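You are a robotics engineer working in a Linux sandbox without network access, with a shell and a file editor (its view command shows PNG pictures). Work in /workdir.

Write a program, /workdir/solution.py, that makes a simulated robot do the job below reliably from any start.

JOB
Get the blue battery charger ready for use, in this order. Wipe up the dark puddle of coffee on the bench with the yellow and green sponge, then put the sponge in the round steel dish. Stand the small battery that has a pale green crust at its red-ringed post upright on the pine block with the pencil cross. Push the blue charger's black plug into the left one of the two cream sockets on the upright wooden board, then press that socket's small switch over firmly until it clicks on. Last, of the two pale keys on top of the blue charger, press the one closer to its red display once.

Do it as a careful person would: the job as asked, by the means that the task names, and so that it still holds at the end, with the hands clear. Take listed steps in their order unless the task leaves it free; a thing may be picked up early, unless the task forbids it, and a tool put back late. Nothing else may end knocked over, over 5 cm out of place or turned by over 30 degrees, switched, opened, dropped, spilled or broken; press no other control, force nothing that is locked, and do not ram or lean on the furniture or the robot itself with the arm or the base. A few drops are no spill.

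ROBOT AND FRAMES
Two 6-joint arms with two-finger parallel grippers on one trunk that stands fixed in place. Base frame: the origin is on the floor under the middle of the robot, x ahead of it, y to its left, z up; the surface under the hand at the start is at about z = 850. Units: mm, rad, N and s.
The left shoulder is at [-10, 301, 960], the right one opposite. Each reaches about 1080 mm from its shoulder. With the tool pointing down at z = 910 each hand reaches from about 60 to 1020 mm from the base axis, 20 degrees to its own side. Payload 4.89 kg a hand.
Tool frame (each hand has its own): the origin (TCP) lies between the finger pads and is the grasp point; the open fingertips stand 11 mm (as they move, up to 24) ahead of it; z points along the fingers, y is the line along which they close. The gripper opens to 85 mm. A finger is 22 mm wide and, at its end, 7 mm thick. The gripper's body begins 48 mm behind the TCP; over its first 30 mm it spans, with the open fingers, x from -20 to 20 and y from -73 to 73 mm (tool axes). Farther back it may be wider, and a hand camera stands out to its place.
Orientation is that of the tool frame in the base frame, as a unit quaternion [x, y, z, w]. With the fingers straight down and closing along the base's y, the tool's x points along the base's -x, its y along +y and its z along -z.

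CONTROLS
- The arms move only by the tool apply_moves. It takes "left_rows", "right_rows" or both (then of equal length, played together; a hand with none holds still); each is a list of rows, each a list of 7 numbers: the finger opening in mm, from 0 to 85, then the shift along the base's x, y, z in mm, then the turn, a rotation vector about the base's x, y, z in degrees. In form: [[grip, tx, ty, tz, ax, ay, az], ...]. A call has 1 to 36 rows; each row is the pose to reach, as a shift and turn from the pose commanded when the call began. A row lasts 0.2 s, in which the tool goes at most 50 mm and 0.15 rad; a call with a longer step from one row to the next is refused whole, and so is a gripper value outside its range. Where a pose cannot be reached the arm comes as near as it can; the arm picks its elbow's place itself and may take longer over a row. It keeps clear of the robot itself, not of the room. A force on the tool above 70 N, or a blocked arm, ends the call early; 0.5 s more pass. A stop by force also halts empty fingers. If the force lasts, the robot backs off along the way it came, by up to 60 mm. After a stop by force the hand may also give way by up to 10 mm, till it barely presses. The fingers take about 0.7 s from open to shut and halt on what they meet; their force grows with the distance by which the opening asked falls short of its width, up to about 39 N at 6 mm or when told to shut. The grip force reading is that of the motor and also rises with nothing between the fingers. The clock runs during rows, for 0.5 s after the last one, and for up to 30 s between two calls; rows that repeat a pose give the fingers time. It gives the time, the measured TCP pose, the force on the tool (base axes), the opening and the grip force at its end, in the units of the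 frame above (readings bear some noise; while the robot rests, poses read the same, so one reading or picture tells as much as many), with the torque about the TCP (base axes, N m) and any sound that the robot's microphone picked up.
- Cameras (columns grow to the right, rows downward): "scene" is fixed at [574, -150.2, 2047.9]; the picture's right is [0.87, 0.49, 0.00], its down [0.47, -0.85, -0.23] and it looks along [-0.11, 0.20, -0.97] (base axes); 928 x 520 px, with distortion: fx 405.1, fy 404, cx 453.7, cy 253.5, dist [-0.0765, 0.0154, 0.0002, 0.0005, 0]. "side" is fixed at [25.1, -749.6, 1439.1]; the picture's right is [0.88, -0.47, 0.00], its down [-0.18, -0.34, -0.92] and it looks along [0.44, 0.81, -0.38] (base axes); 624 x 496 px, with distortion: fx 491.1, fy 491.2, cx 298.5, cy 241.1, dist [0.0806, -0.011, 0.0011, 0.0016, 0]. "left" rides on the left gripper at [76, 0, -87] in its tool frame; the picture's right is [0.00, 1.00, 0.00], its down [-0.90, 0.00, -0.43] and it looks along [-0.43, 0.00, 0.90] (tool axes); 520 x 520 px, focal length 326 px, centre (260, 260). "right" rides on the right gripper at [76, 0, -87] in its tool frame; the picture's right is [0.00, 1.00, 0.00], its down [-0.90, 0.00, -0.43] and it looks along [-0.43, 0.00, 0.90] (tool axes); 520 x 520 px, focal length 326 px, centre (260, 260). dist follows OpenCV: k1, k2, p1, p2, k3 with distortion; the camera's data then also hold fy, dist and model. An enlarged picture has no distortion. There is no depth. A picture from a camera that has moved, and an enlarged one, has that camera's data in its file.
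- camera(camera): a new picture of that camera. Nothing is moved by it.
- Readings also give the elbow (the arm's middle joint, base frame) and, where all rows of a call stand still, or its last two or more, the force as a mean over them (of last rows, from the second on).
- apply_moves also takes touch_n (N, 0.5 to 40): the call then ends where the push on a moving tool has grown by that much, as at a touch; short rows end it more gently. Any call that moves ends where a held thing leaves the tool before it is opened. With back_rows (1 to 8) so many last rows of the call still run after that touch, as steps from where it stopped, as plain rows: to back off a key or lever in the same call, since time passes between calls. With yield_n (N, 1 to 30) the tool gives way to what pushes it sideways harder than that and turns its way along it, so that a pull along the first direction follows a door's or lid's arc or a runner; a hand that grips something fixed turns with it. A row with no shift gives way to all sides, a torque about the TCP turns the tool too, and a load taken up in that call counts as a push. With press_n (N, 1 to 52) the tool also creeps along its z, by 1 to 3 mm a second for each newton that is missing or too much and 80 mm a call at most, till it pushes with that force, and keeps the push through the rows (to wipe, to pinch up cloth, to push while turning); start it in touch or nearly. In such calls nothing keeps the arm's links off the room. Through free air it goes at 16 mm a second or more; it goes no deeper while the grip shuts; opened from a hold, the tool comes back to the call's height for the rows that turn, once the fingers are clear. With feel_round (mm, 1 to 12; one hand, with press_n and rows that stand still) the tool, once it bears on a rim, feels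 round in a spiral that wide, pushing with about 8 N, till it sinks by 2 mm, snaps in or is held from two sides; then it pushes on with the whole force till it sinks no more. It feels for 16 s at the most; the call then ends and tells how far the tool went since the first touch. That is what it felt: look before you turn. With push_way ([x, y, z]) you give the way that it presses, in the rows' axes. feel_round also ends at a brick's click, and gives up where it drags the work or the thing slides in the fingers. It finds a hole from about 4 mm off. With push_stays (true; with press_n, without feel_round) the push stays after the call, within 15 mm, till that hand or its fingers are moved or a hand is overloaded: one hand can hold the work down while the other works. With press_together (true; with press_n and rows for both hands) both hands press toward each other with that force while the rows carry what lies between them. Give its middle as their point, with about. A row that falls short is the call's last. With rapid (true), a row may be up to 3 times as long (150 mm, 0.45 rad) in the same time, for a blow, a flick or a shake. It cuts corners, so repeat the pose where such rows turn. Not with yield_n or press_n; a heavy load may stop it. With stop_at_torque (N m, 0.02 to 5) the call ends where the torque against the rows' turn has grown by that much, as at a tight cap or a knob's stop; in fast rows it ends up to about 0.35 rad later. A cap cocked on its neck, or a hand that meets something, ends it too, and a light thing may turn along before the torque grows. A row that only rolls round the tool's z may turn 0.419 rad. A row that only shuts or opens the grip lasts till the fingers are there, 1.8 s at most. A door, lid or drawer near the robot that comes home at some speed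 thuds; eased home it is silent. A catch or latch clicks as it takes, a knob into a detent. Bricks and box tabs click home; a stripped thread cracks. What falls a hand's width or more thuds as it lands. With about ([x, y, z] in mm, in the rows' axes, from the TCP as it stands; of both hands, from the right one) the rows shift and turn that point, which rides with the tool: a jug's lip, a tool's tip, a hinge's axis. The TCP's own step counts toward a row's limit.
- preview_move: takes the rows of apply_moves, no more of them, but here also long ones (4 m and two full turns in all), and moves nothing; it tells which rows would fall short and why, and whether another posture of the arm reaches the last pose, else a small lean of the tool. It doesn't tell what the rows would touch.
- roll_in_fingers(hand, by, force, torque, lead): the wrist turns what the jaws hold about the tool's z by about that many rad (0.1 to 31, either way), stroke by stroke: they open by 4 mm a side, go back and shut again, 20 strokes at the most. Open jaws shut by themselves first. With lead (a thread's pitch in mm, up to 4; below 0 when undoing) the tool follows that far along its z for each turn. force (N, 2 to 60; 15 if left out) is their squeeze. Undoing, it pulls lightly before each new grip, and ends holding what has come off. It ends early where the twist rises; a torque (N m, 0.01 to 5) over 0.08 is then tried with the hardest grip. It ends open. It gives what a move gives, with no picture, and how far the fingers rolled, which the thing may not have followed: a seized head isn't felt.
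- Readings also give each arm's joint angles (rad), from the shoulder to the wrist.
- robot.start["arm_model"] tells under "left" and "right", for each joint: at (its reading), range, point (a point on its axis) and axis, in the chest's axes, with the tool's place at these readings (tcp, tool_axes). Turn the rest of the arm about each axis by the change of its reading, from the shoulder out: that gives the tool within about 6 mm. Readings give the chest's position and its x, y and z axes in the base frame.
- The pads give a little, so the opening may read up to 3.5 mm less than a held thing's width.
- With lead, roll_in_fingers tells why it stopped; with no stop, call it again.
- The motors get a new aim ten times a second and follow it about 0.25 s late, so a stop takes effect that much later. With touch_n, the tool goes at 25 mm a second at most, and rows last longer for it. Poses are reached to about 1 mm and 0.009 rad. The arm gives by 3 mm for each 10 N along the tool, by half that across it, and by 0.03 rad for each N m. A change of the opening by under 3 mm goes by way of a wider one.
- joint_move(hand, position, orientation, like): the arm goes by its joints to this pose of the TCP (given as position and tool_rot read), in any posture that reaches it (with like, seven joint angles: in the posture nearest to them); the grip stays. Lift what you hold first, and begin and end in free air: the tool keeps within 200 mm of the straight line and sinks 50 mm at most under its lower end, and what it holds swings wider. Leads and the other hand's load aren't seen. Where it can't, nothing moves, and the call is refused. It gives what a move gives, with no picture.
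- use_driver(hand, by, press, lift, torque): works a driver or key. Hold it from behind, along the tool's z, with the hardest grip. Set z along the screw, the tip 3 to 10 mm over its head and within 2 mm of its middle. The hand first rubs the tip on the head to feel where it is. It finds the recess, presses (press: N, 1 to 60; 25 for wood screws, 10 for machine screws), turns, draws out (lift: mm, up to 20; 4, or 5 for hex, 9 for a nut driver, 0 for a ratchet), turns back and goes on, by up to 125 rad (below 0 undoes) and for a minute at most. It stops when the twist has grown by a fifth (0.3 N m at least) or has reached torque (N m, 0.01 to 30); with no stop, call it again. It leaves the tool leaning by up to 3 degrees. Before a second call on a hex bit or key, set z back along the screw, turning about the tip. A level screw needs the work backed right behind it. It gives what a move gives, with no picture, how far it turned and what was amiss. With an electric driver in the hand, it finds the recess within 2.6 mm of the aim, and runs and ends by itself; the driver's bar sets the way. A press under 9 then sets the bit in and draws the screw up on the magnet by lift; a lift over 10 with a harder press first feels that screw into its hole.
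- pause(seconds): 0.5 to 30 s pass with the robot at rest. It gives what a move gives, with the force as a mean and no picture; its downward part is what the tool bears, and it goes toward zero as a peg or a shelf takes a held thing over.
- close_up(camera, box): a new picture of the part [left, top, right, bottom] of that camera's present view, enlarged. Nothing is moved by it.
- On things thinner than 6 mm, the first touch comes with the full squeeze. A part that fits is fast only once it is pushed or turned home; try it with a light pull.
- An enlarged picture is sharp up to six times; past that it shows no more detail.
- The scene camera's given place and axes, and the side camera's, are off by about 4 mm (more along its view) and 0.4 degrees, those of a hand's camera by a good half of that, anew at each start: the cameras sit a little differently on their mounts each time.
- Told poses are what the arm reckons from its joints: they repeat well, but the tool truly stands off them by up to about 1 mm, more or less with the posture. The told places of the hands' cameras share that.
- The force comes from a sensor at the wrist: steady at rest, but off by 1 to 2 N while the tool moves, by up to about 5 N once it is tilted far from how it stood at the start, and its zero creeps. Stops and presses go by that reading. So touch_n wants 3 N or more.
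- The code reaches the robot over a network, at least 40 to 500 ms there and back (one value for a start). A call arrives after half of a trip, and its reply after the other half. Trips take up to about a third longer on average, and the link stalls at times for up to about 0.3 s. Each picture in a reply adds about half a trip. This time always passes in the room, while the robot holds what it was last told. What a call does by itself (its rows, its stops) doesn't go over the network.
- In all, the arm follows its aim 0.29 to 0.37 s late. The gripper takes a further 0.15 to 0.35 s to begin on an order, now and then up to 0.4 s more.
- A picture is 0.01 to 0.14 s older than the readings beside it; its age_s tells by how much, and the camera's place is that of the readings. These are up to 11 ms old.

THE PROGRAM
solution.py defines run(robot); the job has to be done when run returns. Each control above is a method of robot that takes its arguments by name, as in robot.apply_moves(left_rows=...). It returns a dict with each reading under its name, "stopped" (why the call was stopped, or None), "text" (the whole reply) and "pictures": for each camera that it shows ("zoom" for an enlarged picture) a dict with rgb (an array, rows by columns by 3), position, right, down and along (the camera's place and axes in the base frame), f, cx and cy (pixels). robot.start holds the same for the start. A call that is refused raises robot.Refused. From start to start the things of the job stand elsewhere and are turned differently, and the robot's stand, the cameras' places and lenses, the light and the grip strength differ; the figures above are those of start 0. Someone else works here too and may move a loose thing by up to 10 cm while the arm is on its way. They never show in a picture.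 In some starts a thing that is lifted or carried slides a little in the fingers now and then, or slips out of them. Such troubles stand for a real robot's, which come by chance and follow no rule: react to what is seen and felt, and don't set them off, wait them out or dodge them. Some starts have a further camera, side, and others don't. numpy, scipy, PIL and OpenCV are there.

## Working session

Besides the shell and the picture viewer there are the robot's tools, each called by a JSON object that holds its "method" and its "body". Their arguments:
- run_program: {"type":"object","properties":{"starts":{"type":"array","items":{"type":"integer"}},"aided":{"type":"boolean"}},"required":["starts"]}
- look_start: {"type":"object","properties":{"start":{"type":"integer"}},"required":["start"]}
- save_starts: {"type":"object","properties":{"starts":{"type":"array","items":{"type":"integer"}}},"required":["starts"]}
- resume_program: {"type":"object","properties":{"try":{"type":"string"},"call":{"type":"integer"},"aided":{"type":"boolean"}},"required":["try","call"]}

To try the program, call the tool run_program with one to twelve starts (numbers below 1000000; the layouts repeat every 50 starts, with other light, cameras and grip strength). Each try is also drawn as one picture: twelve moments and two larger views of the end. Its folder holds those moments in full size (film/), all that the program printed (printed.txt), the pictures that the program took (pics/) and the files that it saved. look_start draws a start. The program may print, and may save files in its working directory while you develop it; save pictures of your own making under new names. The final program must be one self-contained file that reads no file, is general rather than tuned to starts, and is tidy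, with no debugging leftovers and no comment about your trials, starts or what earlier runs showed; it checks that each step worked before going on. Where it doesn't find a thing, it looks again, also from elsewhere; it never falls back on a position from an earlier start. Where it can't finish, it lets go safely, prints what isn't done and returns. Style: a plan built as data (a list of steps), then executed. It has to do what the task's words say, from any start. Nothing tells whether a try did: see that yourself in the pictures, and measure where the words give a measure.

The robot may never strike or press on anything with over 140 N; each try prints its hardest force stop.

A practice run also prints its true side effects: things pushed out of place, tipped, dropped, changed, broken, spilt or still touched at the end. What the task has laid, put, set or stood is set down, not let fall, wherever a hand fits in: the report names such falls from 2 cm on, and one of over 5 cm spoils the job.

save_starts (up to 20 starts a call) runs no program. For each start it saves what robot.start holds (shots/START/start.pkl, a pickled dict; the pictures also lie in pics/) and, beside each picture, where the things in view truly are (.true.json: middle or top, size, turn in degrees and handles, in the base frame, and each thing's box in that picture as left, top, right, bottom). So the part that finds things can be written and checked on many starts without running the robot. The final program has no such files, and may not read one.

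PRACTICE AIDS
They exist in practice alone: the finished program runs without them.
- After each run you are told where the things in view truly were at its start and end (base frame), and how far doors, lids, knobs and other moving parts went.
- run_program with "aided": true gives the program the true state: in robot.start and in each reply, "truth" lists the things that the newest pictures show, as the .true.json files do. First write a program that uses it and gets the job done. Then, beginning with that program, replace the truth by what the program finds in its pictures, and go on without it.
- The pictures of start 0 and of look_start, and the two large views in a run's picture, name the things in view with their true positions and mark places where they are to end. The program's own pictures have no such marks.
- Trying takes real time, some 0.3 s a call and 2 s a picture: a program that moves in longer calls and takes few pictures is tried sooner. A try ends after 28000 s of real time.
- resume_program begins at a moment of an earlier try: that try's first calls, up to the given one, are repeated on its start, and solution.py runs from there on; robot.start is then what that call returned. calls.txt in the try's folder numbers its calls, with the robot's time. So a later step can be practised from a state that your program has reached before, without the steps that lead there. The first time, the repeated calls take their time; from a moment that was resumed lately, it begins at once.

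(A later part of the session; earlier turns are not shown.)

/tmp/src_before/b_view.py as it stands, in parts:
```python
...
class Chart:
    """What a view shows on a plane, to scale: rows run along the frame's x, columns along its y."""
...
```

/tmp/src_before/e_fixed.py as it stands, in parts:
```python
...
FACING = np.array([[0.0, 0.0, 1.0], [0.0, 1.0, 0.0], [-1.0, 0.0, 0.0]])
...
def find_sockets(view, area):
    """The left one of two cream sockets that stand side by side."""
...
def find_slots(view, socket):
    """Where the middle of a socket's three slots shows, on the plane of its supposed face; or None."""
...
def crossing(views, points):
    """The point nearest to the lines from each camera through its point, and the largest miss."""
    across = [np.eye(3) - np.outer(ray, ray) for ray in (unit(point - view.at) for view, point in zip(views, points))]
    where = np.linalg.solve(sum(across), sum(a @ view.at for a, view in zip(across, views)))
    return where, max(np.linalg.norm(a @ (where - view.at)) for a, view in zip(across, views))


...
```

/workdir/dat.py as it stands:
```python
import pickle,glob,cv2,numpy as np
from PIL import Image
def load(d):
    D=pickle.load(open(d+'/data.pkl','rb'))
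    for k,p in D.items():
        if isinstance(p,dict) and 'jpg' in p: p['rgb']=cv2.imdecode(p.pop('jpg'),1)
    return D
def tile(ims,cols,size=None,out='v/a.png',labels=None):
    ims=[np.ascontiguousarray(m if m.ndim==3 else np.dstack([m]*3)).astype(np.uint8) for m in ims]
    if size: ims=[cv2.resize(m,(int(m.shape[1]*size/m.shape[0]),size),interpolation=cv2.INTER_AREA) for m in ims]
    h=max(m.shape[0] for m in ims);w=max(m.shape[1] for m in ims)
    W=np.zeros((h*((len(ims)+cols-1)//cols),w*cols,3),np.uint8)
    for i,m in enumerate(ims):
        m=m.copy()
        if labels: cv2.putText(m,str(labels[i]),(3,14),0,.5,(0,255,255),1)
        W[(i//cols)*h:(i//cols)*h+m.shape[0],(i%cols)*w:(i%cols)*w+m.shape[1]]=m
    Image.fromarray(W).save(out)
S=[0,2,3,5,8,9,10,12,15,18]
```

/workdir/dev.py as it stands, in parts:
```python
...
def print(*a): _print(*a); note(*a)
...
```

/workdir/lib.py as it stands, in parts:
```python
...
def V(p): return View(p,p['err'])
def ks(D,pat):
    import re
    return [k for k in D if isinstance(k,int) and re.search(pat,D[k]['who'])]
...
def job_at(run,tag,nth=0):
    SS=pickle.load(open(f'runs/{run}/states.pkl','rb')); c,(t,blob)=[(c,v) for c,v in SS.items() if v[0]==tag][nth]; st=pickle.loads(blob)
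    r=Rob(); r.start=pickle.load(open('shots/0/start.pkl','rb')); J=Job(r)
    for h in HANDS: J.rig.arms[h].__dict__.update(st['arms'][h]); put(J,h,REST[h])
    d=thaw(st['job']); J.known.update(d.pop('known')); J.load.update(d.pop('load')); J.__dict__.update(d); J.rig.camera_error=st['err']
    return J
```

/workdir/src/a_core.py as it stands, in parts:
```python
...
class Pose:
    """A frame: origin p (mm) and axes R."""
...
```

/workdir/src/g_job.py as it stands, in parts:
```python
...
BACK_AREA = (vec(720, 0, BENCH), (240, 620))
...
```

{"method": "run_program", "body": {"starts": [11,61,13,69,56,50,54,57,58,64,66,67], "aided": true}}

```text
start 11: the program ran to its end; ended at 350 s after 160 calls; force stops 0; side effects: none; picture: runs/016_start11/film.png
truly, at the start (base frame, mm): sponge middle [349.0, 224.0, 866.0]; steel parts dish middle [348.0, 439.0, 871.0], turned 144.0 degrees; gate battery middle [501.0, -275.0, 897.0], turned 92.0 degrees; marked pine block middle [444.0, 4.0, 867.0], turned -174.0 degrees; blue charger plug middle [574.0, -104.0, 871.0], turned -139.0 degrees; inner bench outlet middle [698.0, -250.0, 1003.0], turned -90.0 degrees; inner bench outlet switch middle [675.0, -245.0, 1033.0], turned to 0.0 degrees (shut 0.0, open 48.0); rate key middle [831.0, 274.0, 940.0], slid to -0.0 (shut 0.0, open 2.0); outer bench outlet switch middle [675.0, -345.0, 1033.0], turned to 0.0 degrees (shut 0.0, open 48.0); cartridge fuse middle [434.0, -170.0, 857.0], turned -80.0 degrees; cartridge fuse middle [434.0, -245.0, 857.0], turned -105.0 degrees; wood chip middle [593.0, -45.0, 852.0], turned -120.0 degrees
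truly, at the end (base frame, mm): sponge middle [350.0, 437.0, 880.0]; steel parts dish middle [348.0, 439.0, 871.0], turned 144.0 degrees; gate battery middle [444.0, 4.0, 932.0], turned 7.0 degrees; marked pine block middle [444.0, 4.0, 867.0], turned -174.0 degrees; blue charger plug middle [675.0, -250.0, 979.0], turned -90.0 degrees; inner bench outlet middle [698.0, -250.0, 1003.0], turned -90.0 degrees; inner bench outlet switch middle [675.0, -255.0, 1033.0], turned to 48.0 degrees (shut 0.0, open 48.0); rate key middle [831.0, 274.0, 940.0], slid to -0.0 (shut 0.0, open 2.0); outer bench outlet switch middle [675.0, -345.0, 1033.0], turned to 0.0 degrees (shut 0.0, open 48.0); wire brush middle [450.0, -500.0, 870.0], turned -85.0 degrees; alarm battery middle [560.0, -500.0, 897.0], turned -98.0 degrees; degreaser spray middle [325.0, -710.0, 985.0], turned -90.0 degrees; cartridge fuse middle [434.0, -245.0, 857.0], turned -105.0 degrees
truly, parts that move: inner bench outlet switch turns from 0 (shut) to 48 (open) degrees: 0 at the start, 0 to 48 on the way, 48 at the end; rate key slides from 0 (shut) to 2 (open) mm: -0 at the start, -0 to -0 on the way, -0 at the end; outer bench outlet switch turns from 0 (shut) to 48 (open) degrees: 0 at the start, 0 to 0 on the way, 0 at the end; start key slides from 0 (shut) to 2 (open) mm: -0 at the start, -0 to -0 on the way, -0 at the end; blue charger black clamp lever turns from 0 (shut) to 28 (open) degrees: -0 at the start, -0 to -0 on the way, -0 at the end; blue charger red clamp lever turns from 0 (shut) to 28 (open) degrees: -0 at the start, -0 to -0 on the way, -0 at the end; multimeter dial turns from 0 (shut) to 180 (open) degrees: 0 at the start, 0 to 0 on the way, 0 at the end
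Trying to push the plug into the left socket: the right hand fell short of its aim.
The job is done.

start 61: the program ran to its end; ended at 370 s after 150 calls; force stops 0; side effects: none; picture: runs/016_start61/film.png
truly, at the start (base frame, mm): sponge middle [349.0, 224.0, 866.0]; steel parts dish middle [348.0, 439.0, 871.0], turned 144.0 degrees; gate battery middle [501.0, -275.0, 897.0], turned 92.0 degrees; marked pine block middle [444.0, 4.0, 867.0], turned -174.0 degrees; blue charger plug middle [574.0, -104.0, 871.0], turned -139.0 degrees; inner bench outlet middle [698.0, -250.0, 1003.0], turned -90.0 degrees; inner bench outlet switch middle [675.0, -245.0, 1033.0], turned to 0.0 degrees (shut 0.0, open 48.0); rate key middle [831.0, 274.0, 940.0], slid to -0.0 (shut 0.0, open 2.0)
truly, at the end (base frame, mm): sponge middle [355.0, 437.0, 880.0]; steel parts dish middle [348.0, 439.0, 871.0], turned 144.0 degrees; gate battery middle [447.0, 4.0, 932.0], turned 6.0 degrees; marked pine block middle [444.0, 4.0, 867.0], turned -174.0 degrees; blue charger plug middle [676.0, -250.0, 979.0], turned -90.0 degrees; inner bench outlet middle [698.0, -250.0, 1003.0], turned -90.0 degrees; inner bench outlet switch middle [675.0, -255.0, 1033.0], turned to 48.0 degrees (shut 0.0, open 48.0); rate key middle [831.0, 274.0, 940.0], slid to -0.0 (shut 0.0, open 2.0); spray bottle trigger middle [325.0, -673.0, 1075.0], turned to -0.0 degrees (shut 0.0, open 20.0); outer bench outlet switch middle [675.0, -345.0, 1033.0], turned to 0.0 degrees (shut 0.0, open 48.0); wire brush middle [450.0, -500.0, 870.0], turned -85.0 degrees; alarm battery middle [560.0, -500.0, 897.0], turned -98.0 degrees; degreaser spray middle [325.0, -710.0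, 985.0], turned -90.0 degrees; cartridge fuse middle [434.0, -245.0, 857.0], turned -105.0 degrees
truly, parts that move: inner bench outlet switch turns from 0 (shut) to 48 (open) degrees: 0 at the start, 0 to 48 on the way, 48 at the end; rate key slides from 0 (shut) to 2 (open) mm: -0 at the start, -0 to -0 on the way, -0 at the end; outer bench outlet switch turns from 0 (shut) to 48 (open) degrees: 0 at the start, 0 to 0 on the way, 0 at the end; start key slides from 0 (shut) to 2 (open) mm: -0 at the start, -0 to -0 on the way, -0 at the end; blue charger black clamp lever turns from 0 (shut) to 28 (open) degrees: -0 at the start, -0 to -0 on the way, -0 at the end; blue charger red clamp lever turns from 0 (shut) to 28 (open) degrees: -0 at the start, -0 to -0 on the way, -0 at the end; multimeter dial turns from 0 (shut) to 180 (open) degrees: 0 at the start, 0 to 0 on the way, 0 at the end; spray bottle trigger turns from 0 (shut) to 20 (open) degrees: -0 at the start, -0 to -0 on the way, -0 at the end
Trying to push the plug into the left socket: the right hand fell short of its aim.
The job is done.

start 13: the program ran to its end; ended at 425 s after 187 calls; force stops 0; side effects: none; picture: runs/016_start13/film.png
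truly, at the start (base frame, mm): sponge middle [349.0, 92.0, 866.0]; steel parts dish middle [382.0, 508.0, 871.0], turned -66.0 degrees; gate battery middle [472.0, -233.0, 897.0], turned -78.0 degrees; marked pine block middle [288.0, -69.0, 867.0], turned 83.0 degrees; blue charger plug middle [571.0, 17.0, 871.0], turned -157.0 degrees; inner bench outlet middle [648.0, -250.0, 1003.0], turned -90.0 degrees; inner bench outlet switch middle [625.0, -245.0, 1033.0], turned to 0.0 degrees (shut 0.0, open 48.0); rate key middle [781.0, 274.0, 940.0], slid to -0.0 (shut 0.0, open 2.0); cartridge fuse middle [384.0, -170.0, 857.0], turned -80.0 degrees; outer bench outlet switch middle [625.0, -345.0, 1033.0], turned to 0.0 degrees (shut 0.0, open 48.0); cartridge fuse middle [384.0, -245.0, 857.0], turned -105.0 degrees; wood chip middle [543.0, -45.0, 852.0], turned -120.0 degrees; blue charger mains cord middle [649.0, 48.0, 882.0]
truly, at the end (base frame, mm): sponge middle [385.0, 507.0, 880.0]; steel parts dish middle [382.0, 508.0, 871.0], turned -66.0 degrees; gate battery middle [289.0, -69.0, 932.0], turned -97.0 degrees; marked pine block middle [288.0, -69.0, 867.0], turned 83.0 degrees; blue charger plug middle [626.0, -250.0, 979.0], turned -90.0 degrees; inner bench outlet middle [648.0, -250.0, 1003.0], turned -90.0 degrees; inner bench outlet switch middle [625.0, -255.0, 1033.0], turned to 48.0 degrees (shut 0.0, open 48.0); rate key middle [781.0, 274.0, 940.0], slid to -0.0 (shut 0.0, open 2.0); spray bottle trigger middle [275.0, -673.0, 1075.0], turned to -0.0 degrees (shut 0.0, open 20.0); outer bench outlet switch middle [625.0, -345.0, 1033.0], turned to 0.0 degrees (shut 0.0, open 48.0); wire brush middle [400.0, -500.0, 870.0], turned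 -85.0 degrees; alarm battery middle [510.0, -500.0, 897.0], turned -98.0 degrees; degreaser spray middle [275.0, -710.0, 985.0], turned -90.0 degrees; cartridge fuse middle [384.0, -245.0, 857.0], turned -105.0 degrees
truly, parts that move: inner bench outlet switch turns from 0 (shut) to 48 (open) degrees: 0 at the start, 0 to 48 on the way, 48 at the end; rate key slides from 0 (shut) to 2 (open) mm: -0 at the start, -0 to -0 on the way, -0 at the end; outer bench outlet switch turns from 0 (shut) to 48 (open) degrees: 0 at the start, 0 to 0 on the way, 0 at the end; start key slides from 0 (shut) to 2 (open) mm: -0 at the start, -0 to -0 on the way, -0 at the end; blue charger black clamp lever turns from 0 (shut) to 28 (open) degrees: -0 at the start, -0 to -0 on the way, -0 at the end; blue charger red clamp lever turns from 0 (shut) to 28 (open) degrees: -0 at the start, -0 to -0 on the way, -0 at the end; drill trigger slides from 0 (shut) to 7 (open) mm: -0 at the start, -0 to -0 on the way, -0 at the end; drill chuck turns from 0 (shut) to 360 (open) degrees: 0 at the start, 0 to 0 on the way, 0 at the end
Trying to push the plug into the left socket: the left hand missed the plug.
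Trying to push the plug into the left socket: the left hand missed the plug.
The job is done.

start 69: the program ran to its end; ended at 678 s after 525 calls; force stops 0; side effects: none; picture: runs/016_start69/film.png
truly, at the start (base frame, mm): sponge middle [380.0, 238.0, 866.0]; steel parts dish middle [348.0, 577.0, 871.0], turned -110.0 degrees; gate battery middle [495.0, -290.0, 897.0], turned -87.0 degrees; marked pine block middle [276.0, -91.0, 867.0], turned 91.0 degrees; blue charger plug middle [521.0, -104.0, 871.0], turned -67.0 degrees; inner bench outlet middle [648.0, -250.0, 1003.0], turned -90.0 degrees; inner bench outlet switch middle [625.0, -245.0, 1033.0], turned to 0.0 degrees (shut 0.0, open 48.0); rate key middle [781.0, 274.0, 940.0], slid to -0.0 (shut 0.0, open 2.0); outer bench outlet switch middle [625.0, -345.0, 1033.0], turned to 0.0 degrees (shut 0.0, open 48.0); cartridge fuse middle [384.0, -170.0, 857.0], turned -80.0 degrees; cartridge fuse middle [384.0, -245.0, 857.0], turned -105.0 degrees; wood chip middle [543.0, -45.0, 852.0], turned -120.0 degrees; blue charger mains cord middle [643.0, -75.0, 874.0]
truly, at the end (base frame, mm): sponge middle [353.0, 576.0, 880.0]; steel parts dish middle [348.0, 577.0, 871.0], turned -110.0 degrees; gate battery middle [277.0, -89.0, 932.0], turned -89.0 degrees; marked pine block middle [276.0, -91.0, 867.0], turned 91.0 degrees; blue charger plug middle [531.0, -92.0, 871.0], turned -108.0 degrees; inner bench outlet middle [648.0, -250.0, 1003.0], turned -90.0 degrees; inner bench outlet switch middle [625.0, -245.0, 1033.0], turned to 0.0 degrees (shut 0.0, open 48.0); rate key middle [781.0, 274.0, 940.0], slid to -0.0 (shut 0.0, open 2.0); outer bench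 outlet switch middle [625.0, -345.0, 1033.0], turned to 0.0 degrees (shut 0.0, open 48.0); wire brush middle [400.0, -500.0, 870.0], turned -85.0 degrees; alarm battery middle [510.0, -500.0, 897.0], turned -98.0 degrees; degreaser spray middle [275.0, -710.0, 985.0], turned -90.0 degrees; cartridge fuse middle [384.0, -245.0, 857.0], turned -105.0 degrees
truly, parts that move: inner bench outlet switch turns from 0 (shut) to 48 (open) degrees: 0 at the start, 0 to 0 on the way, 0 at the end; rate key slides from 0 (shut) to 2 (open) mm: -0 at the start, -0 to -0 on the way, -0 at the end; outer bench outlet switch turns from 0 (shut) to 48 (open) degrees: 0 at the start, 0 to 0 on the way, 0 at the end; start key slides from 0 (shut) to 2 (open) mm: -0 at the start, -0 to -0 on the way, -0 at the end; blue charger black clamp lever turns from 0 (shut) to 28 (open) degrees: -0 at the start, -0 to -0 on the way, -0 at the end; blue charger red clamp lever turns from 0 (shut) to 28 (open) degrees: -0 at the start, -0 to -0 on the way, -0 at the end; drill chuck turns from 0 (shut) to 360 (open) degrees: 0 at the start, 0 to 0 on the way, 0 at the end; drill trigger slides from 0 (shut) to 7 (open) mm: -0 at the start, -0 to -0 on the way, -0 at the end
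Trying to stand the battery on the block: the block is no longer where it was.
Trying to push the plug into the left socket: could not make out the socket's slots.
Trying to push the plug into the left socket: could not make out the socket's slots.
Trying to push the plug into the left socket: could not make out the socket's slots.
Trying to push the plug into the left socket: could not make out the socket's slots.
Trying to push the plug into the left socket: could not make out the socket's slots.
Trying to push the plug into the left socket: could not make out the socket's slots.
Trying to push the plug into the left socket: could not make out the socket's slots.
Trying to push the plug into the left socket: could not make out the socket's slots.
Trying to push the plug into the left socket: could not make out the socket's slots.
Trying to push the plug into the left socket: could not make out the socket's slots.
Trying to push the plug into the left socket: could not make out the socket's slots.
Trying to push the plug into the left socket: could not make out the socket's slots.
Not done: push the plug into the left socket; switch the socket on; press the key nearer the display; take the hands clear.

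start 56: the program ran to its end; ended at 295 s after 128 calls; force stops 0; side effects: none; picture: runs/016_start56/film.png
truly, at the start (base frame, mm): sponge middle [260.0, 322.0, 866.0]; steel parts dish middle [398.0, 499.0, 871.0], turned 4.0 degrees; gate battery middle [479.0, -206.0, 897.0], turned 93.0 degrees; marked pine block middle [302.0, 49.0, 867.0], turned -145.0 degrees; blue charger plug middle [539.0, 23.0, 871.0], turned 118.0 degrees; inner bench outlet middle [648.0, -250.0, 1003.0], turned -90.0 degrees; inner bench outlet switch middle [625.0, -245.0, 1033.0], turned to 0.0 degrees (shut 0.0, open 48.0); rate key middle [781.0, 274.0, 940.0], slid to -0.0 (shut 0.0, open 2.0); outer bench outlet switch middle [625.0, -345.0, 1033.0], turned to 0.0 degrees (shut 0.0, open 48.0); cartridge fuse middle [384.0, -170.0, 857.0], turned -80.0 degrees; cartridge fuse middle [384.0, -245.0, 857.0], turned -105.0 degrees; wood chip middle [543.0, -45.0, 852.0], turned -120.0 degrees
truly, at the end (base frame, mm): sponge middle [402.0, 499.0, 880.0]; steel parts dish middle [398.0, 499.0, 871.0], turned 4.0 degrees; gate battery middle [303.0, 48.0, 932.0], turned 35.0 degrees; marked pine block middle [302.0, 49.0, 867.0], turned -145.0 degrees; blue charger plug middle [626.0, -250.0, 979.0], turned -90.0 degrees; inner bench outlet middle [648.0, -250.0, 1003.0], turned -90.0 degrees; inner bench outlet switch middle [625.0, -255.0, 1033.0], turned to 48.0 degrees (shut 0.0, open 48.0); rate key middle [781.0, 274.0, 940.0], slid to -0.0 (shut 0.0, open 2.0); spray bottle trigger middle [275.0, -673.0, 1075.0], turned to -0.0 degrees (shut 0.0, open 20.0); outer bench outlet switch middle [625.0, -345.0, 1033.0], turned to 0.0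 degrees (shut 0.0, open 48.0); wire brush middle [400.0, -500.0, 870.0], turned -85.0 degrees; alarm battery middle [510.0, -500.0, 897.0], turned -98.0 degrees; degreaser spray middle [275.0, -710.0, 985.0], turned -90.0 degrees; cartridge fuse middle [384.0, -245.0, 857.0], turned -105.0 degrees
truly, parts that move: inner bench outlet switch turns from 0 (shut) to 48 (open) degrees: 0 at the start, 0 to 48 on the way, 48 at the end; rate key slides from 0 (shut) to 2 (open) mm: -0 at the start, -0 to -0 on the way, -0 at the end; outer bench outlet switch turns from 0 (shut) to 48 (open) degrees: 0 at the start, 0 to 0 on the way, 0 at the end; start key slides from 0 (shut) to 2 (open) mm: -0 at the start, -0 to -0 on the way, -0 at the end; blue charger black clamp lever turns from 0 (shut) to 28 (open) degrees: -0 at the start, -0 to -0 on the way, -0 at the end; blue charger red clamp lever turns from 0 (shut) to 28 (open) degrees: -0 at the start, -0 to -0 on the way, -0 at the end; drill trigger slides from 0 (shut) to 7 (open) mm: -0 at the start, -0 to -0 on the way, -0 at the end; drill chuck turns from 0 (shut) to 360 (open) degrees: 0 at the start, 0 to 0 on the way, 0 at the end
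The job is done.

start 50: the program ran to its end; ended at 296 s after 129 calls; force stops 0; side effects: none; picture: runs/016_start50/film.png
truly, at the start (base frame, mm): sponge middle [437.0, -55.0, 866.0]; steel parts dish middle [299.0, 405.0, 871.0], turned 95.0 degrees; gate battery middle [464.0, -241.0, 897.0], turned -94.0 degrees; marked pine block middle [269.0, -74.0, 867.0], turned -105.0 degrees; blue charger plug middle [578.0, -167.0, 872.0], turned -9.0 degrees; inner bench outlet middle [648.0, -300.0, 1003.0], turned -90.0 degrees; inner bench outlet switch middle [625.0, -295.0, 1033.0], turned to 0.0 degrees (shut 0.0, open 48.0); rate key middle [781.0, 224.0, 940.0], slid to -0.0 (shut 0.0, open 2.0)
truly, at the end (base frame, mm): sponge middle [304.0, 404.0, 880.0]; steel parts dish middle [299.0, 405.0, 871.0], turned 95.0 degrees; gate battery middle [270.0, -75.0, 932.0], turned -105.0 degrees; marked pine block middle [269.0, -74.0, 867.0], turned -105.0 degrees; blue charger plug middle [626.0, -300.0, 979.0], turned -90.0 degrees; inner bench outlet middle [648.0, -300.0, 1003.0], turned -90.0 degrees; inner bench outlet switch middle [625.0, -305.0, 1033.0], turned to 48.0 degrees (shut 0.0, open 48.0); rate key middle [781.0, 224.0, 940.0], slid to -0.0 (shut 0.0, open 2.0); spray bottle trigger middle [275.0, -723.0, 1075.0], turned to -0.0 degrees (shut 0.0, open 20.0); outer bench outlet switch middle [625.0, -395.0, 1033.0], turned to 0.0 degrees (shut 0.0, open 48.0); alarm battery middle [510.0, -550.0, 897.0], turned -98.0 degrees; wire brush middle [400.0, -550.0, 870.0], turned -85.0 degrees; cartridge fuse middle [384.0, -295.0, 857.0], turned -105.0 degrees
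truly, parts that move: inner bench outlet switch turns from 0 (shut) to 48 (open) degrees: 0 at the start, 0 to 48 on the way, 48 at the end; rate key slides from 0 (shut) to 2 (open) mm: -0 at the start, -0 to -0 on the way, -0 at the end; outer bench outlet switch turns from 0 (shut) to 48 (open) degrees: 0 at the start, 0 to 0 on the way, 0 at the end; start key slides from 0 (shut) to 2 (open) mm: -0 at the start, -0 to -0 on the way, -0 at the end; blue charger black clamp lever turns from 0 (shut) to 28 (open) degrees: -0 at the start, -0 to -0 on the way, -0 at the end; blue charger red clamp lever turns from 0 (shut) to 28 (open) degrees: -0 at the start, -0 to -0 on the way, -0 at the end; spray bottle trigger turns from 0 (shut) to 20 (open) degrees: -0 at the start, -0 to -0 on the way, -0 at the end; drill chuck turns from 0 (shut) to 360 (open) degrees: 0 at the start, 0 to 0 on the way, 0 at the end
The job is done.

start 54: the program ran to its end; ended at 318 s after 129 calls; force stops 0; side effects: none; picture: runs/016_start54/film.png
truly, at the start (base frame, mm): sponge middle [463.0, -65.0, 866.0]; steel parts dish middle [343.0, 400.0, 871.0], turned 2.0 degrees; gate battery middle [521.0, -253.0, 897.0], turned 68.0 degrees; marked pine block middle [360.0, -70.0, 867.0], turned -90.0 degrees; blue charger plug middle [579.0, -98.0, 871.0], turned 130.0 degrees; inner bench outlet middle [698.0, -250.0, 1003.0], turned -90.0 degrees; inner bench outlet switch middle [675.0, -245.0, 1033.0], turned to 0.0 degrees (shut 0.0, open 48.0); rate key middle [831.0, 274.0, 940.0], slid to -0.0 (shut 0.0, open 2.0); outer bench outlet switch middle [675.0, -345.0, 1033.0], turned to 0.0 degrees (shut 0.0, open 48.0); cartridge fuse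 middle [434.0, -245.0, 857.0], turned -105.0 degrees; cartridge fuse middle [434.0, -170.0, 857.0], turned -80.0 degrees
truly, at the end (base frame, mm): sponge middle [346.0, 398.0, 880.0]; steel parts dish middle [343.0, 400.0, 871.0], turned 2.0 degrees; gate battery middle [361.0, -70.0, 932.0], turned 90.0 degrees; marked pine block middle [360.0, -70.0, 867.0], turned -90.0 degrees; blue charger plug middle [676.0, -250.0, 979.0], turned -90.0 degrees; inner bench outlet middle [698.0, -250.0, 1003.0], turned -90.0 degrees; inner bench outlet switch middle [675.0, -255.0, 1033.0], turned to 48.0 degrees (shut 0.0, open 48.0); rate key middle [831.0, 274.0, 940.0], slid to -0.0 (shut 0.0, open 2.0); spray bottle trigger middle [325.0, -673.0, 1075.0], turned to -0.0 degrees (shut 0.0, open 20.0); outer bench outlet switch middle [675.0, -345.0, 1033.0], turned to 0.0 degrees (shut 0.0, open 48.0); wire brush middle [450.0, -500.0, 870.0], turned -85.0 degrees; alarm battery middle [560.0, -500.0, 897.0], turned -98.0 degrees; degreaser spray middle [325.0, -710.0, 985.0], turned -90.0 degrees; cartridge fuse middle [434.0, -245.0, 857.0], turned -105.0 degrees
truly, parts that move: inner bench outlet switch turns from 0 (shut) to 48 (open) degrees: 0 at the start, 0 to 48 on the way, 48 at the end; rate key slides from 0 (shut) to 2 (open) mm: -0 at the start, -0 to -0 on the way, -0 at the end; outer bench outlet switch turns from 0 (shut) to 48 (open) degrees: 0 at the start, 0 to 0 on the way, 0 at the end; start key slides from 0 (shut) to 2 (open) mm: -0 at the start, -0 to -0 on the way, -0 at the end; blue charger black clamp lever turns from 0 (shut) to 28 (open) degrees: -0 at the start, -0 to -0 on the way, -0 at the end; blue charger red clamp lever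 turns from 0 (shut) to 28 (open) degrees: -0 at the start, -0 to -0 on the way, -0 at the end; spray bottle trigger turns from 0 (shut) to 20 (open) degrees: -0 at the start, -0 to -0 on the way, -0 at the end; drill trigger slides from 0 (shut) to 7 (open) mm: -0 at the start, -0 to -0 on the way, -0 at the end
The job is done.

start 57: the program ran to its end; ended at 303 s after 132 calls; force stops 0; side effects: none; picture: runs/016_start57/film.png
truly, at the start (base frame, mm): sponge middle [324.0, 211.0, 866.0]; steel parts dish middle [377.0, 418.0, 871.0], turned -135.0 degrees; gate battery middle [495.0, -177.0, 897.0], turned 69.0 degrees; marked pine block middle [369.0, 19.0, 867.0], turned -24.0 degrees; blue charger plug middle [558.0, 88.0, 871.0], turned 46.0 degrees; inner bench outlet middle [648.0, -200.0, 1003.0], turned -90.0 degrees; inner bench outlet switch middle [625.0, -195.0, 1033.0], turned to 0.0 degrees (shut 0.0, open 48.0); rate key middle [781.0, 324.0, 940.0], slid to -0.0 (shut 0.0, open 2.0); outer bench outlet switch middle [625.0, -295.0, 1033.0], turned to 0.0 degrees (shut 0.0, open 48.0); cartridge fuse middle [384.0, -195.0, 857.0], turned -105.0 degrees; cartridge fuse middle [384.0, -120.0, 857.0], turned -80.0 degrees; start key middle [764.0, 303.0, 940.0], slid to -0.0 (shut 0.0, open 2.0); wood chip middle [543.0, 5.0, 852.0], turned -120.0 degrees; alarm battery middle [510.0, -450.0, 897.0], turned -98.0 degrees
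truly, at the end (base frame, mm): sponge middle [379.0, 418.0, 880.0]; steel parts dish middle [377.0, 418.0, 871.0], turned -135.0 degrees; gate battery middle [371.0, 19.0, 932.0], turned 156.0 degrees; marked pine block middle [369.0, 19.0, 867.0], turned -24.0 degrees; blue charger plug middle [626.0, -200.0, 979.0], turned -90.0 degrees; inner bench outlet middle [648.0, -200.0, 1003.0], turned -90.0 degrees; inner bench outlet switch middle [625.0, -205.0, 1033.0], turned to 48.0 degrees (shut 0.0, open 48.0); rate key middle [781.0, 324.0, 940.0], slid to -0.0 (shut 0.0, open 2.0); spray bottle trigger middle [275.0, -623.0, 1075.0], turned to -0.0 degrees (shut 0.0, open 20.0); outer bench outlet switch middle [625.0, -295.0, 1033.0], turned to 0.0 degrees (shut 0.0, open 48.0); wire brush middle [400.0, -450.0, 870.0], turned -85.0 degrees; alarm battery middle [510.0, -450.0, 897.0], turned -98.0 degrees; degreaser spray middle [275.0, -660.0, 985.0], turned -90.0 degrees
truly, parts that move: inner bench outlet switch turns from 0 (shut) to 48 (open) degrees: 0 at the start, 0 to 48 on the way, 48 at the end; rate key slides from 0 (shut) to 2 (open) mm: -0 at the start, -0 to -0 on the way, -0 at the end; outer bench outlet switch turns from 0 (shut) to 48 (open) degrees: 0 at the start, 0 to 0 on the way, 0 at the end; start key slides from 0 (shut) to 2 (open) mm: -0 at the start, -0 to -0 on the way, -0 at the end; blue charger black clamp lever turns from 0 (shut) to 28 (open) degrees: -0 at the start, -0 to -0 on the way, -0 at the end; blue charger red clamp lever turns from 0 (shut) to 28 (open) degrees: -0 at the start, -0 to -0 on the way, -0 at the end; multimeter dial turns from 0 (shut) to 180 (open) degrees: 0 at the start, 0 to 0 on the way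, 0 at the end; spray bottle trigger turns from 0 (shut) to 20 (open) degrees: -0 at the start, -0 to -0 on the way, -0 at the end
The job is done.

start 58: the program ran to its end; ended at 305 s after 145 calls; force stops 0; side effects: none; picture: runs/016_start58/film.png
truly, at the start (base frame, mm): sponge middle [394.0, 221.0, 866.0]; steel parts dish middle [315.0, 524.0, 871.0], turned 143.0 degrees; gate battery middle [496.0, -120.0, 897.0], turned -104.0 degrees; marked pine block middle [332.0, 61.0, 867.0], turned -154.0 degrees; blue charger plug middle [498.0, 4.0, 871.0], turned 176.0 degrees; inner bench outlet middle [648.0, -200.0, 1003.0], turned -90.0 degrees; inner bench outlet switch middle [625.0, -195.0, 1033.0], turned to 0.0 degrees (shut 0.0, open 48.0); rate key middle [781.0, 324.0, 940.0], slid to -0.0 (shut 0.0, open 2.0); outer bench outlet switch middle [625.0, -295.0, 1033.0], turned to 0.0 degrees (shut 0.0, open 48.0)
truly, at the end (base frame, mm): sponge middle [317.0, 524.0, 880.0]; steel parts dish middle [315.0, 524.0, 871.0], turned 143.0 degrees; gate battery middle [331.0, 59.0, 932.0], turned -153.0 degrees; marked pine block middle [332.0, 61.0, 867.0], turned -154.0 degrees; blue charger plug middle [625.0, -200.0, 979.0], turned -91.0 degrees; inner bench outlet middle [648.0, -200.0, 1003.0], turned -90.0 degrees; inner bench outlet switch middle [625.0, -205.0, 1033.0], turned to 48.0 degrees (shut 0.0, open 48.0); rate key middle [781.0, 324.0, 940.0], slid to -0.0 (shut 0.0, open 2.0); spray bottle trigger middle [275.0, -623.0, 1075.0], turned to -0.0 degrees (shut 0.0, open 20.0); outer bench outlet switch middle [625.0, -295.0, 1033.0], turned to 0.0 degrees (shut 0.0, open 48.0); wire brush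 middle [400.0, -450.0, 870.0], turned -85.0 degrees; alarm battery middle [510.0, -450.0, 897.0], turned -98.0 degrees; degreaser spray middle [275.0, -660.0, 985.0], turned -90.0 degrees
truly, parts that move: inner bench outlet switch turns from 0 (shut) to 48 (open) degrees: 0 at the start, 0 to 48 on the way, 48 at the end; rate key slides from 0 (shut) to 2 (open) mm: -0 at the start, -0 to -0 on the way, -0 at the end; outer bench outlet switch turns from 0 (shut) to 48 (open) degrees: 0 at the start, 0 to 0 on the way, 0 at the end; start key slides from 0 (shut) to 2 (open) mm: -0 at the start, -0 to -0 on the way, -0 at the end; blue charger black clamp lever turns from 0 (shut) to 28 (open) degrees: -0 at the start, -0 to -0 on the way, -0 at the end; blue charger red clamp lever turns from 0 (shut) to 28 (open) degrees: -0 at the start, -0 to -0 on the way, -0 at the end; drill trigger slides from 0 (shut) to 7 (open) mm: -0 at the start, -0 to -0 on the way, -0 at the end; drill chuck turns from 0 (shut) to 360 (open) degrees: 0 at the start, 0 to 0 on the way, 0 at the end
Trying to stand the battery on the block: the fingers met something on their way round the battery.
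The job is done.

start 64: the program ran to its end; ended at 273 s after 128 calls; force stops 0; side effects: none; picture: runs/016_start64/film.png
truly, at the start (base frame, mm): sponge middle [336.0, 171.0, 866.0]; steel parts dish middle [366.0, 494.0, 871.0], turned -25.0 degrees; gate battery middle [474.0, -269.0, 897.0], turned -103.0 degrees; marked pine block middle [274.0, -55.0, 867.0], turned -101.0 degrees; blue charger plug middle [478.0, 13.0, 871.0], turned -150.0 degrees; inner bench outlet middle [648.0, -250.0, 1003.0], turned -90.0 degrees; inner bench outlet switch middle [625.0, -245.0, 1033.0], turned to 0.0 degrees (shut 0.0, open 48.0); rate key middle [781.0, 274.0, 940.0], slid to -0.0 (shut 0.0, open 2.0); outer bench outlet switch middle [625.0, -345.0, 1033.0], turned to 0.0 degrees (shut 0.0, open 48.0)
truly, at the end (base frame, mm): sponge middle [369.0, 494.0, 880.0]; steel parts dish middle [366.0, 494.0, 871.0], turned -25.0 degrees; gate battery middle [274.0, -58.0, 932.0], turned -101.0 degrees; marked pine block middle [274.0, -55.0, 867.0], turned -101.0 degrees; blue charger plug middle [626.0, -250.0, 979.0], turned -90.0 degrees; inner bench outlet middle [648.0, -250.0, 1003.0], turned -90.0 degrees; inner bench outlet switch middle [625.0, -255.0, 1033.0], turned to 48.0 degrees (shut 0.0, open 48.0); rate key middle [781.0, 274.0, 940.0], slid to -0.0 (shut 0.0, open 2.0); outer bench outlet switch middle [625.0, -345.0, 1033.0], turned to 0.0 degrees (shut 0.0, open 48.0); wire brush middle [400.0, -500.0, 870.0], turned -85.0 degrees; alarm battery middle [510.0, -500.0, 897.0], turned -98.0 degrees; degreaser spray middle [275.0, -710.0, 985.0], turned -90.0 degrees; cartridge fuse middle [384.0, -245.0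, 857.0], turned -105.0 degrees
truly, parts that move: inner bench outlet switch turns from 0 (shut) to 48 (open) degrees: 0 at the start, 0 to 48 on the way, 48 at the end; rate key slides from 0 (shut) to 2 (open) mm: -0 at the start, -0 to -0 on the way, -0 at the end; outer bench outlet switch turns from 0 (shut) to 48 (open) degrees: 0 at the start, 0 to 0 on the way, 0 at the end; start key slides from 0 (shut) to 2 (open) mm: -0 at the start, -0 to -0 on the way, -0 at the end; blue charger black clamp lever turns from 0 (shut) to 28 (open) degrees: -0 at the start, -0 to -0 on the way, -0 at the end; blue charger red clamp lever turns from 0 (shut) to 28 (open) degrees: -0 at the start, -0 to -0 on the way, -0 at the end; drill trigger slides from 0 (shut) to 7 (open) mm: -0 at the start, -0 to -0 on the way, -0 at the end; drill chuck turns from 0 (shut) to 360 (open) degrees: 0 at the start, 0 to 0 on the way, 0 at the end
The job is done.

start 66: the program ran to its end; ended at 329 s after 134 calls; force stops 0; side effects: none; picture: runs/016_start66/film.png
truly, at the start (base frame, mm): sponge middle [261.0, 244.0, 866.0]; steel parts dish middle [325.0, 397.0, 871.0], turned -89.0 degrees; gate battery middle [473.0, -171.0, 897.0], turned -113.0 degrees; marked pine block middle [317.0, 39.0, 867.0], turned 0.0 degrees; blue charger plug middle [483.0, 51.0, 871.0], turned 161.0 degrees; inner bench outlet middle [648.0, -200.0, 1003.0], turned -90.0 degrees; inner bench outlet switch middle [625.0, -195.0, 1033.0], turned to 0.0 degrees (shut 0.0, open 48.0); rate key middle [781.0, 324.0, 940.0], slid to -0.0 (shut 0.0, open 2.0); outer bench outlet switch middle [625.0, -295.0, 1033.0], turned to 0.0 degrees (shut 0.0, open 48.0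); cartridge fuse middle [384.0, -120.0, 857.0], turned -80.0 degrees; cartridge fuse middle [384.0, -195.0, 857.0], turned -105.0 degrees; blue charger mains cord middle [643.0, 172.0, 904.0]; wood chip middle [543.0, 5.0, 852.0], turned -120.0 degrees
truly, at the end (base frame, mm): sponge middle [330.0, 394.0, 880.0]; steel parts dish middle [325.0, 397.0, 871.0], turned -89.0 degrees; gate battery middle [316.0, 38.0, 932.0], turned 180.0 degrees; marked pine block middle [317.0, 39.0, 867.0], turned 0.0 degrees; blue charger plug middle [626.0, -200.0, 979.0], turned -90.0 degrees; inner bench outlet middle [648.0, -200.0, 1003.0], turned -90.0 degrees; inner bench outlet switch middle [625.0, -205.0, 1033.0], turned to 48.0 degrees (shut 0.0, open 48.0); rate key middle [781.0, 324.0, 940.0], slid to -0.0 (shut 0.0, open 2.0); spray bottle trigger middle [275.0, -623.0, 1075.0], turned to -0.0 degrees (shut 0.0, open 20.0); outer bench outlet switch middle [625.0, -295.0, 1033.0], turned to 0.0 degrees (shut 0.0, open 48.0); wire brush middle [400.0, -450.0, 870.0], turned -85.0 degrees; alarm battery middle [510.0, -450.0, 897.0], turned -98.0 degrees; degreaser spray middle [275.0, -660.0, 985.0], turned -90.0 degrees
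truly, parts that move: inner bench outlet switch turns from 0 (shut) to 48 (open) degrees: 0 at the start, 0 to 48 on the way, 48 at the end; rate key slides from 0 (shut) to 2 (open) mm: -0 at the start, -0 to -0 on the way, -0 at the end; outer bench outlet switch turns from 0 (shut) to 48 (open) degrees: 0 at the start, 0 to 0 on the way, 0 at the end; start key slides from 0 (shut) to 2 (open) mm: -0 at the start, -0 to -0 on the way, -0 at the end; blue charger black clamp lever turns from 0 (shut) to 28 (open) degrees: -0 at the start, -0 to -0 on the way, -0 at the end; blue charger red clamp lever turns from 0 (shut) to 28 (open) degrees: -0 at the start, -0 to -0 on the way, -0 at the end; drill trigger slides from 0 (shut) to 7 (open) mm: -0 at the start, -0 to -0 on the way, -0 at the end; multimeter dial turns from 0 (shut) to 180 (open) degrees: 0 at the start, 0 to 0 on the way, 0 at the end
The job is done.

start 67: the program ran to its end; ended at 338 s after 149 calls; force stops 0; side effects: none; picture: runs/016_start67/film.png
truly, at the start (base frame, mm): sponge middle [350.0, 181.0, 866.0]; steel parts dish middle [445.0, 340.0, 871.0], turned -177.0 degrees; gate battery middle [495.0, -303.0, 897.0], turned -166.0 degrees; marked pine block middle [394.0, -55.0, 867.0], turned 172.0 degrees; blue charger plug middle [550.0, -109.0, 871.0], turned -131.0 degrees; inner bench outlet middle [648.0, -250.0, 1003.0], turned -90.0 degrees; inner bench outlet switch middle [625.0, -245.0, 1033.0], turned to 0.0 degrees (shut 0.0, open 48.0); rate key middle [781.0, 274.0, 940.0], slid to -0.0 (shut 0.0, open 2.0); outer bench outlet switch middle [625.0, -345.0, 1033.0], turned to 0.0 degrees (shut 0.0, open 48.0)
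truly, at the end (base frame, mm): sponge middle [450.0, 340.0, 880.0]; steel parts dish middle [445.0, 340.0, 871.0], turned -177.0 degrees; gate battery middle [393.0, -54.0, 932.0], turned 172.0 degrees; marked pine block middle [394.0, -55.0, 867.0], turned 172.0 degrees; blue charger plug middle [626.0, -250.0, 979.0], turned -90.0 degrees; inner bench outlet middle [648.0, -250.0, 1003.0], turned -90.0 degrees; inner bench outlet switch middle [625.0, -255.0, 1033.0], turned to 48.0 degrees (shut 0.0, open 48.0); rate key middle [781.0, 274.0, 940.0], slid to -0.0 (shut 0.0, open 2.0); outer bench outlet switch middle [625.0, -345.0, 1033.0], turned to 0.0 degrees (shut 0.0, open 48.0); alarm battery middle [510.0, -500.0, 897.0], turned -98.0 degrees; wire brush middle [400.0, -500.0, 870.0], turned -85.0 degrees; degreaser spray middle [275.0, -710.0, 985.0], turned -90.0 degrees; cartridge fuse middle [384.0, -245.0, 857.0], turned -105.0 degrees
truly, parts that move: inner bench outlet switch turns from 0 (shut) to 48 (open) degrees: 0 at the start, 0 to 48 on the way, 48 at the end; rate key slides from 0 (shut) to 2 (open) mm: -0 at the start, -0 to -0 on the way, -0 at the end; outer bench outlet switch turns from 0 (shut) to 48 (open) degrees: 0 at the start, 0 to 0 on the way, 0 at the end; start key slides from 0 (shut) to 2 (open) mm: -0 at the start, -0 to -0 on the way, -0 at the end; blue charger black clamp lever turns from 0 (shut) to 28 (open) degrees: -0 at the start, -0 to -0 on the way, -0 at the end; blue charger red clamp lever turns from 0 (shut) to 28 (open) degrees: -0 at the start, -0 to -0 on the way, -0 at the end; drill trigger slides from 0 (shut) to 7 (open) mm: -0 at the start, -0 to -0 on the way, -0 at the end; multimeter dial turns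 from 0 (shut) to 180 (open) degrees: 0 at the start, 0 to 0 on the way, 0 at the end
The job is done.
```

```bash
cd /workdir; grep -h SAG runs/016_*/log.txt | tr -d '\n'; echo; grep -h "feel < stand_battery" runs/016_*/log.txt | sed -E 's/.* r \[[^,]*, [^,]*, ([^]]*)\].*/\1/' | tr '\n' ' '; echo; sed -n '/STATE plug_in/,$p' runs/016_start69/log.txt | cut -c1-150 | head -14; cat > t20.py <<'EOF'
from lib import *
import sys
D=load('runs/'+sys.argv[1]); J=job_at(sys.argv[1],'plug_in'); rough=J.known['sockets']; print(rough.p)
k=ks(D,'picture < measure_socket'); print(k[:12])
for i in range(0,min(len(k),12),4):
    vs=[V(D[x]) for x in k[i:i+4]]
    slots=[find_slots(v,rough) for v in (vs[0],vs[2])]; pair=find_sockets(vs[3],(rough.p,130))
    print(slots,pair and (pair[0],pair[1].p), crossing([vs[0],vs[2]],slots) if all(s is not None for s in slots) else None)
tile([D[x]['rgb'] for x in k[:4]],4,330,labels=k[:4])
EOF
python3 t20.py 016_start69
```

```text
   # SAG 5.0   # SAG 2.0   # SAG 2.0   # SAG 0.0   # SAG 3.0   # SAG 3.0   # SAG 3.0   # SAG 4.0   # SAG 2.0   # SAG 0.0   # SAG 3.0   # SAG 4.0   # SAG 4.0
956.9 957.1 957.2 957.2 957.0 957.9 956.8 963.0 957.8 957.4 957.8 957.5 
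   # STATE plug_in call 91 t 213.2
92 t217.5 r [579.6, -187.5, 1036.3] F[-0.4, 0.9, 1.3] T[-0.15, 0.1, -0.09] o84.8/0.1  measure_socket < plug_in  
93 pic right close_picture < measure_socket < plug_in
94 pic right picture < measure_socket < plug_in
95 t219.9 r [579.4, -297.2, 1035.8] F[-0.2, 1.8, 1.6] T[-0.23, 0.17, -0.19] o84.8/0.1  measure_socket < plug_in  
96 pic right close_picture < measure_socket < plug_in
97 pic right picture < measure_socket < plug_in
98 t222.4 l [379.6, 329.8, 1300.0] F[-0.6, -0.2, -0.1] T[0.03, -0.09, 0.01] o85.3/0.2  search < measure_socket < plug_in  
99 pic left picture < look < search < measure_socket < plug_in
100 t225.9 r [379.5, -170.0, 1299.4] F[-0.2, -0.5, -1.0] T[0.07, -0.03, 0.0] o84.8/0.1  search < measure_socket < plug_in  
101 pic right picture < look < search < measure_socket < plug_in
102 pic scene picture < look < search < measure_socket < plug_in
103 t229.5 r [531.7, -188.7, 1051.3] F[-0.1, 1.4, 1.6] T[-0.19, 0.16, -0.14] o84.8/0.1  measure_socket < plug_in  
104 pic right close_picture < measure_socket < plug_in
[ 663.75 -242.5   985.5 ]
[93, 94, 96, 97, 104, 105, 107, 108, 115, 116, 118, 119]
[None, None] (1.0284168720245361, array([ 676.25, -247.5 ,  985.5 ])) None
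[None, None] (1.2000000476837158, array([ 643.75, -250.  ,  985.5 ])) None
[None, None] (1.1947916746139526, array([ 643.75      , -255.83333333,  985.5       ])) None
```

View /workdir/v/a.png

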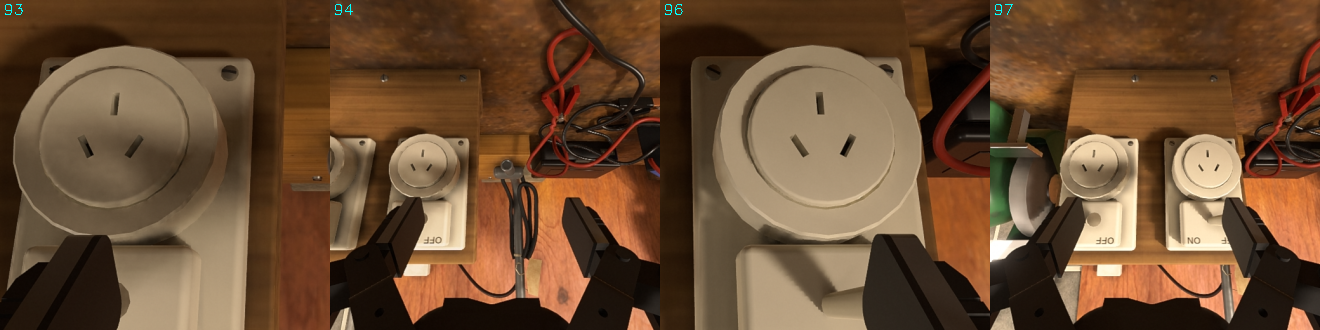

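```bash
cd /workdir && cat > t21.py <<'EOF'
from lib import *
import sys
D=load('runs/016_start69'); k=ks(D,'close_picture < measure_socket')
for x in k[:8]:
    v=V(D[x])
    for X in (630,645,664):
        s=Pose([X,-250,985.5],FACING); c=Chart(v,s,44,0.25); m=c.rgb[150:200,150:200].reshape(-1,3).mean(0)
        r=find_slots(v,s); print(x,X,'wood',c.wood,'mid',m.round(),'ratio %.2f'%((m/c.wood)[2]/(m/c.wood)[0]), None if r is None else r.round(1))
D2=D
for x in ks(D,'search'): 
    v=V(D[x]); f=find_sockets(v,BACK_AREA); print(x,D[x]['cam'],f and (round(f[0],2),f[1].p.round()))
    if x>125: break
EOF
python3 t21.py; for r in runs/01[456]_*; do grep -o "'sockets': \[[^]]*\]" $r/log.txt | head -1| tr '\n' ' '; done
```

```text
93 630 wood [94. 74. 53.] mid [110.  91.  68.] ratio 1.10 None
93 645 wood [97. 79. 58.] mid [94. 76. 56.] ratio 1.00 None
93 664 wood [104.  85.  63.] mid [84. 67. 47.] ratio 0.94 None
96 630 wood [94. 73. 38.] mid [158. 137. 107.] ratio 1.68 [ 630.  -250.5  985.8]
96 645 wood [104.  82.  54.] mid [158. 136. 107.] ratio 1.30 None
96 664 wood [133. 109.  82.] mid [164. 142. 113.] ratio 1.11 None
104 630 wood [97. 79. 57.] mid [97. 80. 58.] ratio 1.02 None
104 645 wood [102.  83.  61.] mid [108.  90.  67.] ratio 1.04 None
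104 664 wood [111.  92.  69.] mid [128. 108.  82.] ratio 1.03 None
107 630 wood [107.  81.  50.] mid [156. 135. 105.] ratio 1.45 None
107 645 wood [120.  92.  66.] mid [157. 136. 106.] ratio 1.23 None
107 664 wood [143. 123.  93.] mid [163. 142. 112.] ratio 1.05 None
115 630 wood [119.  99.  73.] mid [159. 137. 107.] ratio 1.10 None
115 645 wood [138. 117.  88.] mid [160. 138. 108.] ratio 1.06 None
115 664 wood [151. 130.  99.] mid [167. 145. 114.] ratio 1.04 None
118 630 wood [109.  87.  59.] mid [163. 141. 111.] ratio 1.25 None
118 645 wood [116.  95.  70.] mid [166. 144. 113.] ratio 1.13 None
118 664 wood [148. 125.  94.] mid [174. 151. 120.] ratio 1.09 None
129 630 wood [105.  82.  59.] mid [118.  98.  73.] ratio 1.11 None
129 645 wood [108.  88.  65.] mid [104.  85.  63.] ratio 1.01 None
129 664 wood [115.  96.  71.] mid [94. 75. 54.] ratio 0.94 None
132 630 wood [91. 71. 40.] mid [137. 118.  92.] ratio 1.52 [ 630.  -250.4  985.9]
132 645 wood [116.  79.  55.] mid [138. 119.  92.] ratio 1.41 None
132 664 wood [132. 112.  86.] mid [143. 124.  97.] ratio 1.04 None
2 left None
4 right None
5 scene (0.99, array([ 664., -242.,  986.]))
99 left None
101 right None
102 scene (0.99, array([ 663., -244.,  986.]))
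110 left None
112 right None
113 scene (0.99, array([ 663., -243.,  986.]))
121 left None
123 right None
124 scene (0.99, array([ 662., -242.,  986.]))
135 left None
'sockets': [700.0, -235.0, 986.0] 'sockets': [630.0, -250.0, 986.0] 'sockets': [625.0, -245.0, 986.0] 'sockets': [632.0, -200.0, 986.0] 'sockets': [635.0, -242.0, 986.0] 'sockets': [640.0, -262.0, 986.0] 'sockets': [638.0, -202.0, 986.0] 'sockets': [669.0, -304.0, 986.0] 'sockets': [640.0, -248.0, 986.0] 'sockets': [705.0, -300.0, 986.0] 'sockets': [636.0, -202.0, 986.0] 'sockets': [635.0, -201.0, 986.0] 'sockets': [700.0, -235.0, 986.0] 'sockets': [640.0, -262.0, 986.0] 'sockets': [635.0, -252.0, 986.0] 'sockets': [634.0, -203.0, 986.0] 'sockets': [636.0, -202.0, 986.0] 'sockets': [635.0, -300.0, 986.0] 'sockets': [640.0, -248.0, 986.0] 'sockets': [648.0, -298.0, 986.0] 'sockets': [705.0, -300.0, 986.0] 'sockets': [630.0, -242.0, 986.0] 'sockets': [638.0, -202.0, 986.0] 'sockets': [638.0, -202.0, 986.0] 'sockets': [700.0, -235.0, 986.0] 'sockets': [630.0, -250.0, 986.0] 'sockets': [625.0, -292.0, 986.0] 'sockets': [690.0, -258.0, 986.0] 'sockets': [630.0, -250.0, 986.0] 'sockets': [635.0, -202.0, 986.0] 'sockets': [640.0, -202.0, 986.0] 'sockets': [695.0, -252.0, 986.0] 'sockets': [640.0, -232.0, 986.0] 'sockets': [632.0, -202.0, 986.0] 'sockets': [630.0, -250.0, 986.0] 'sockets': [664.0, -242.0, 986.0] 
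```

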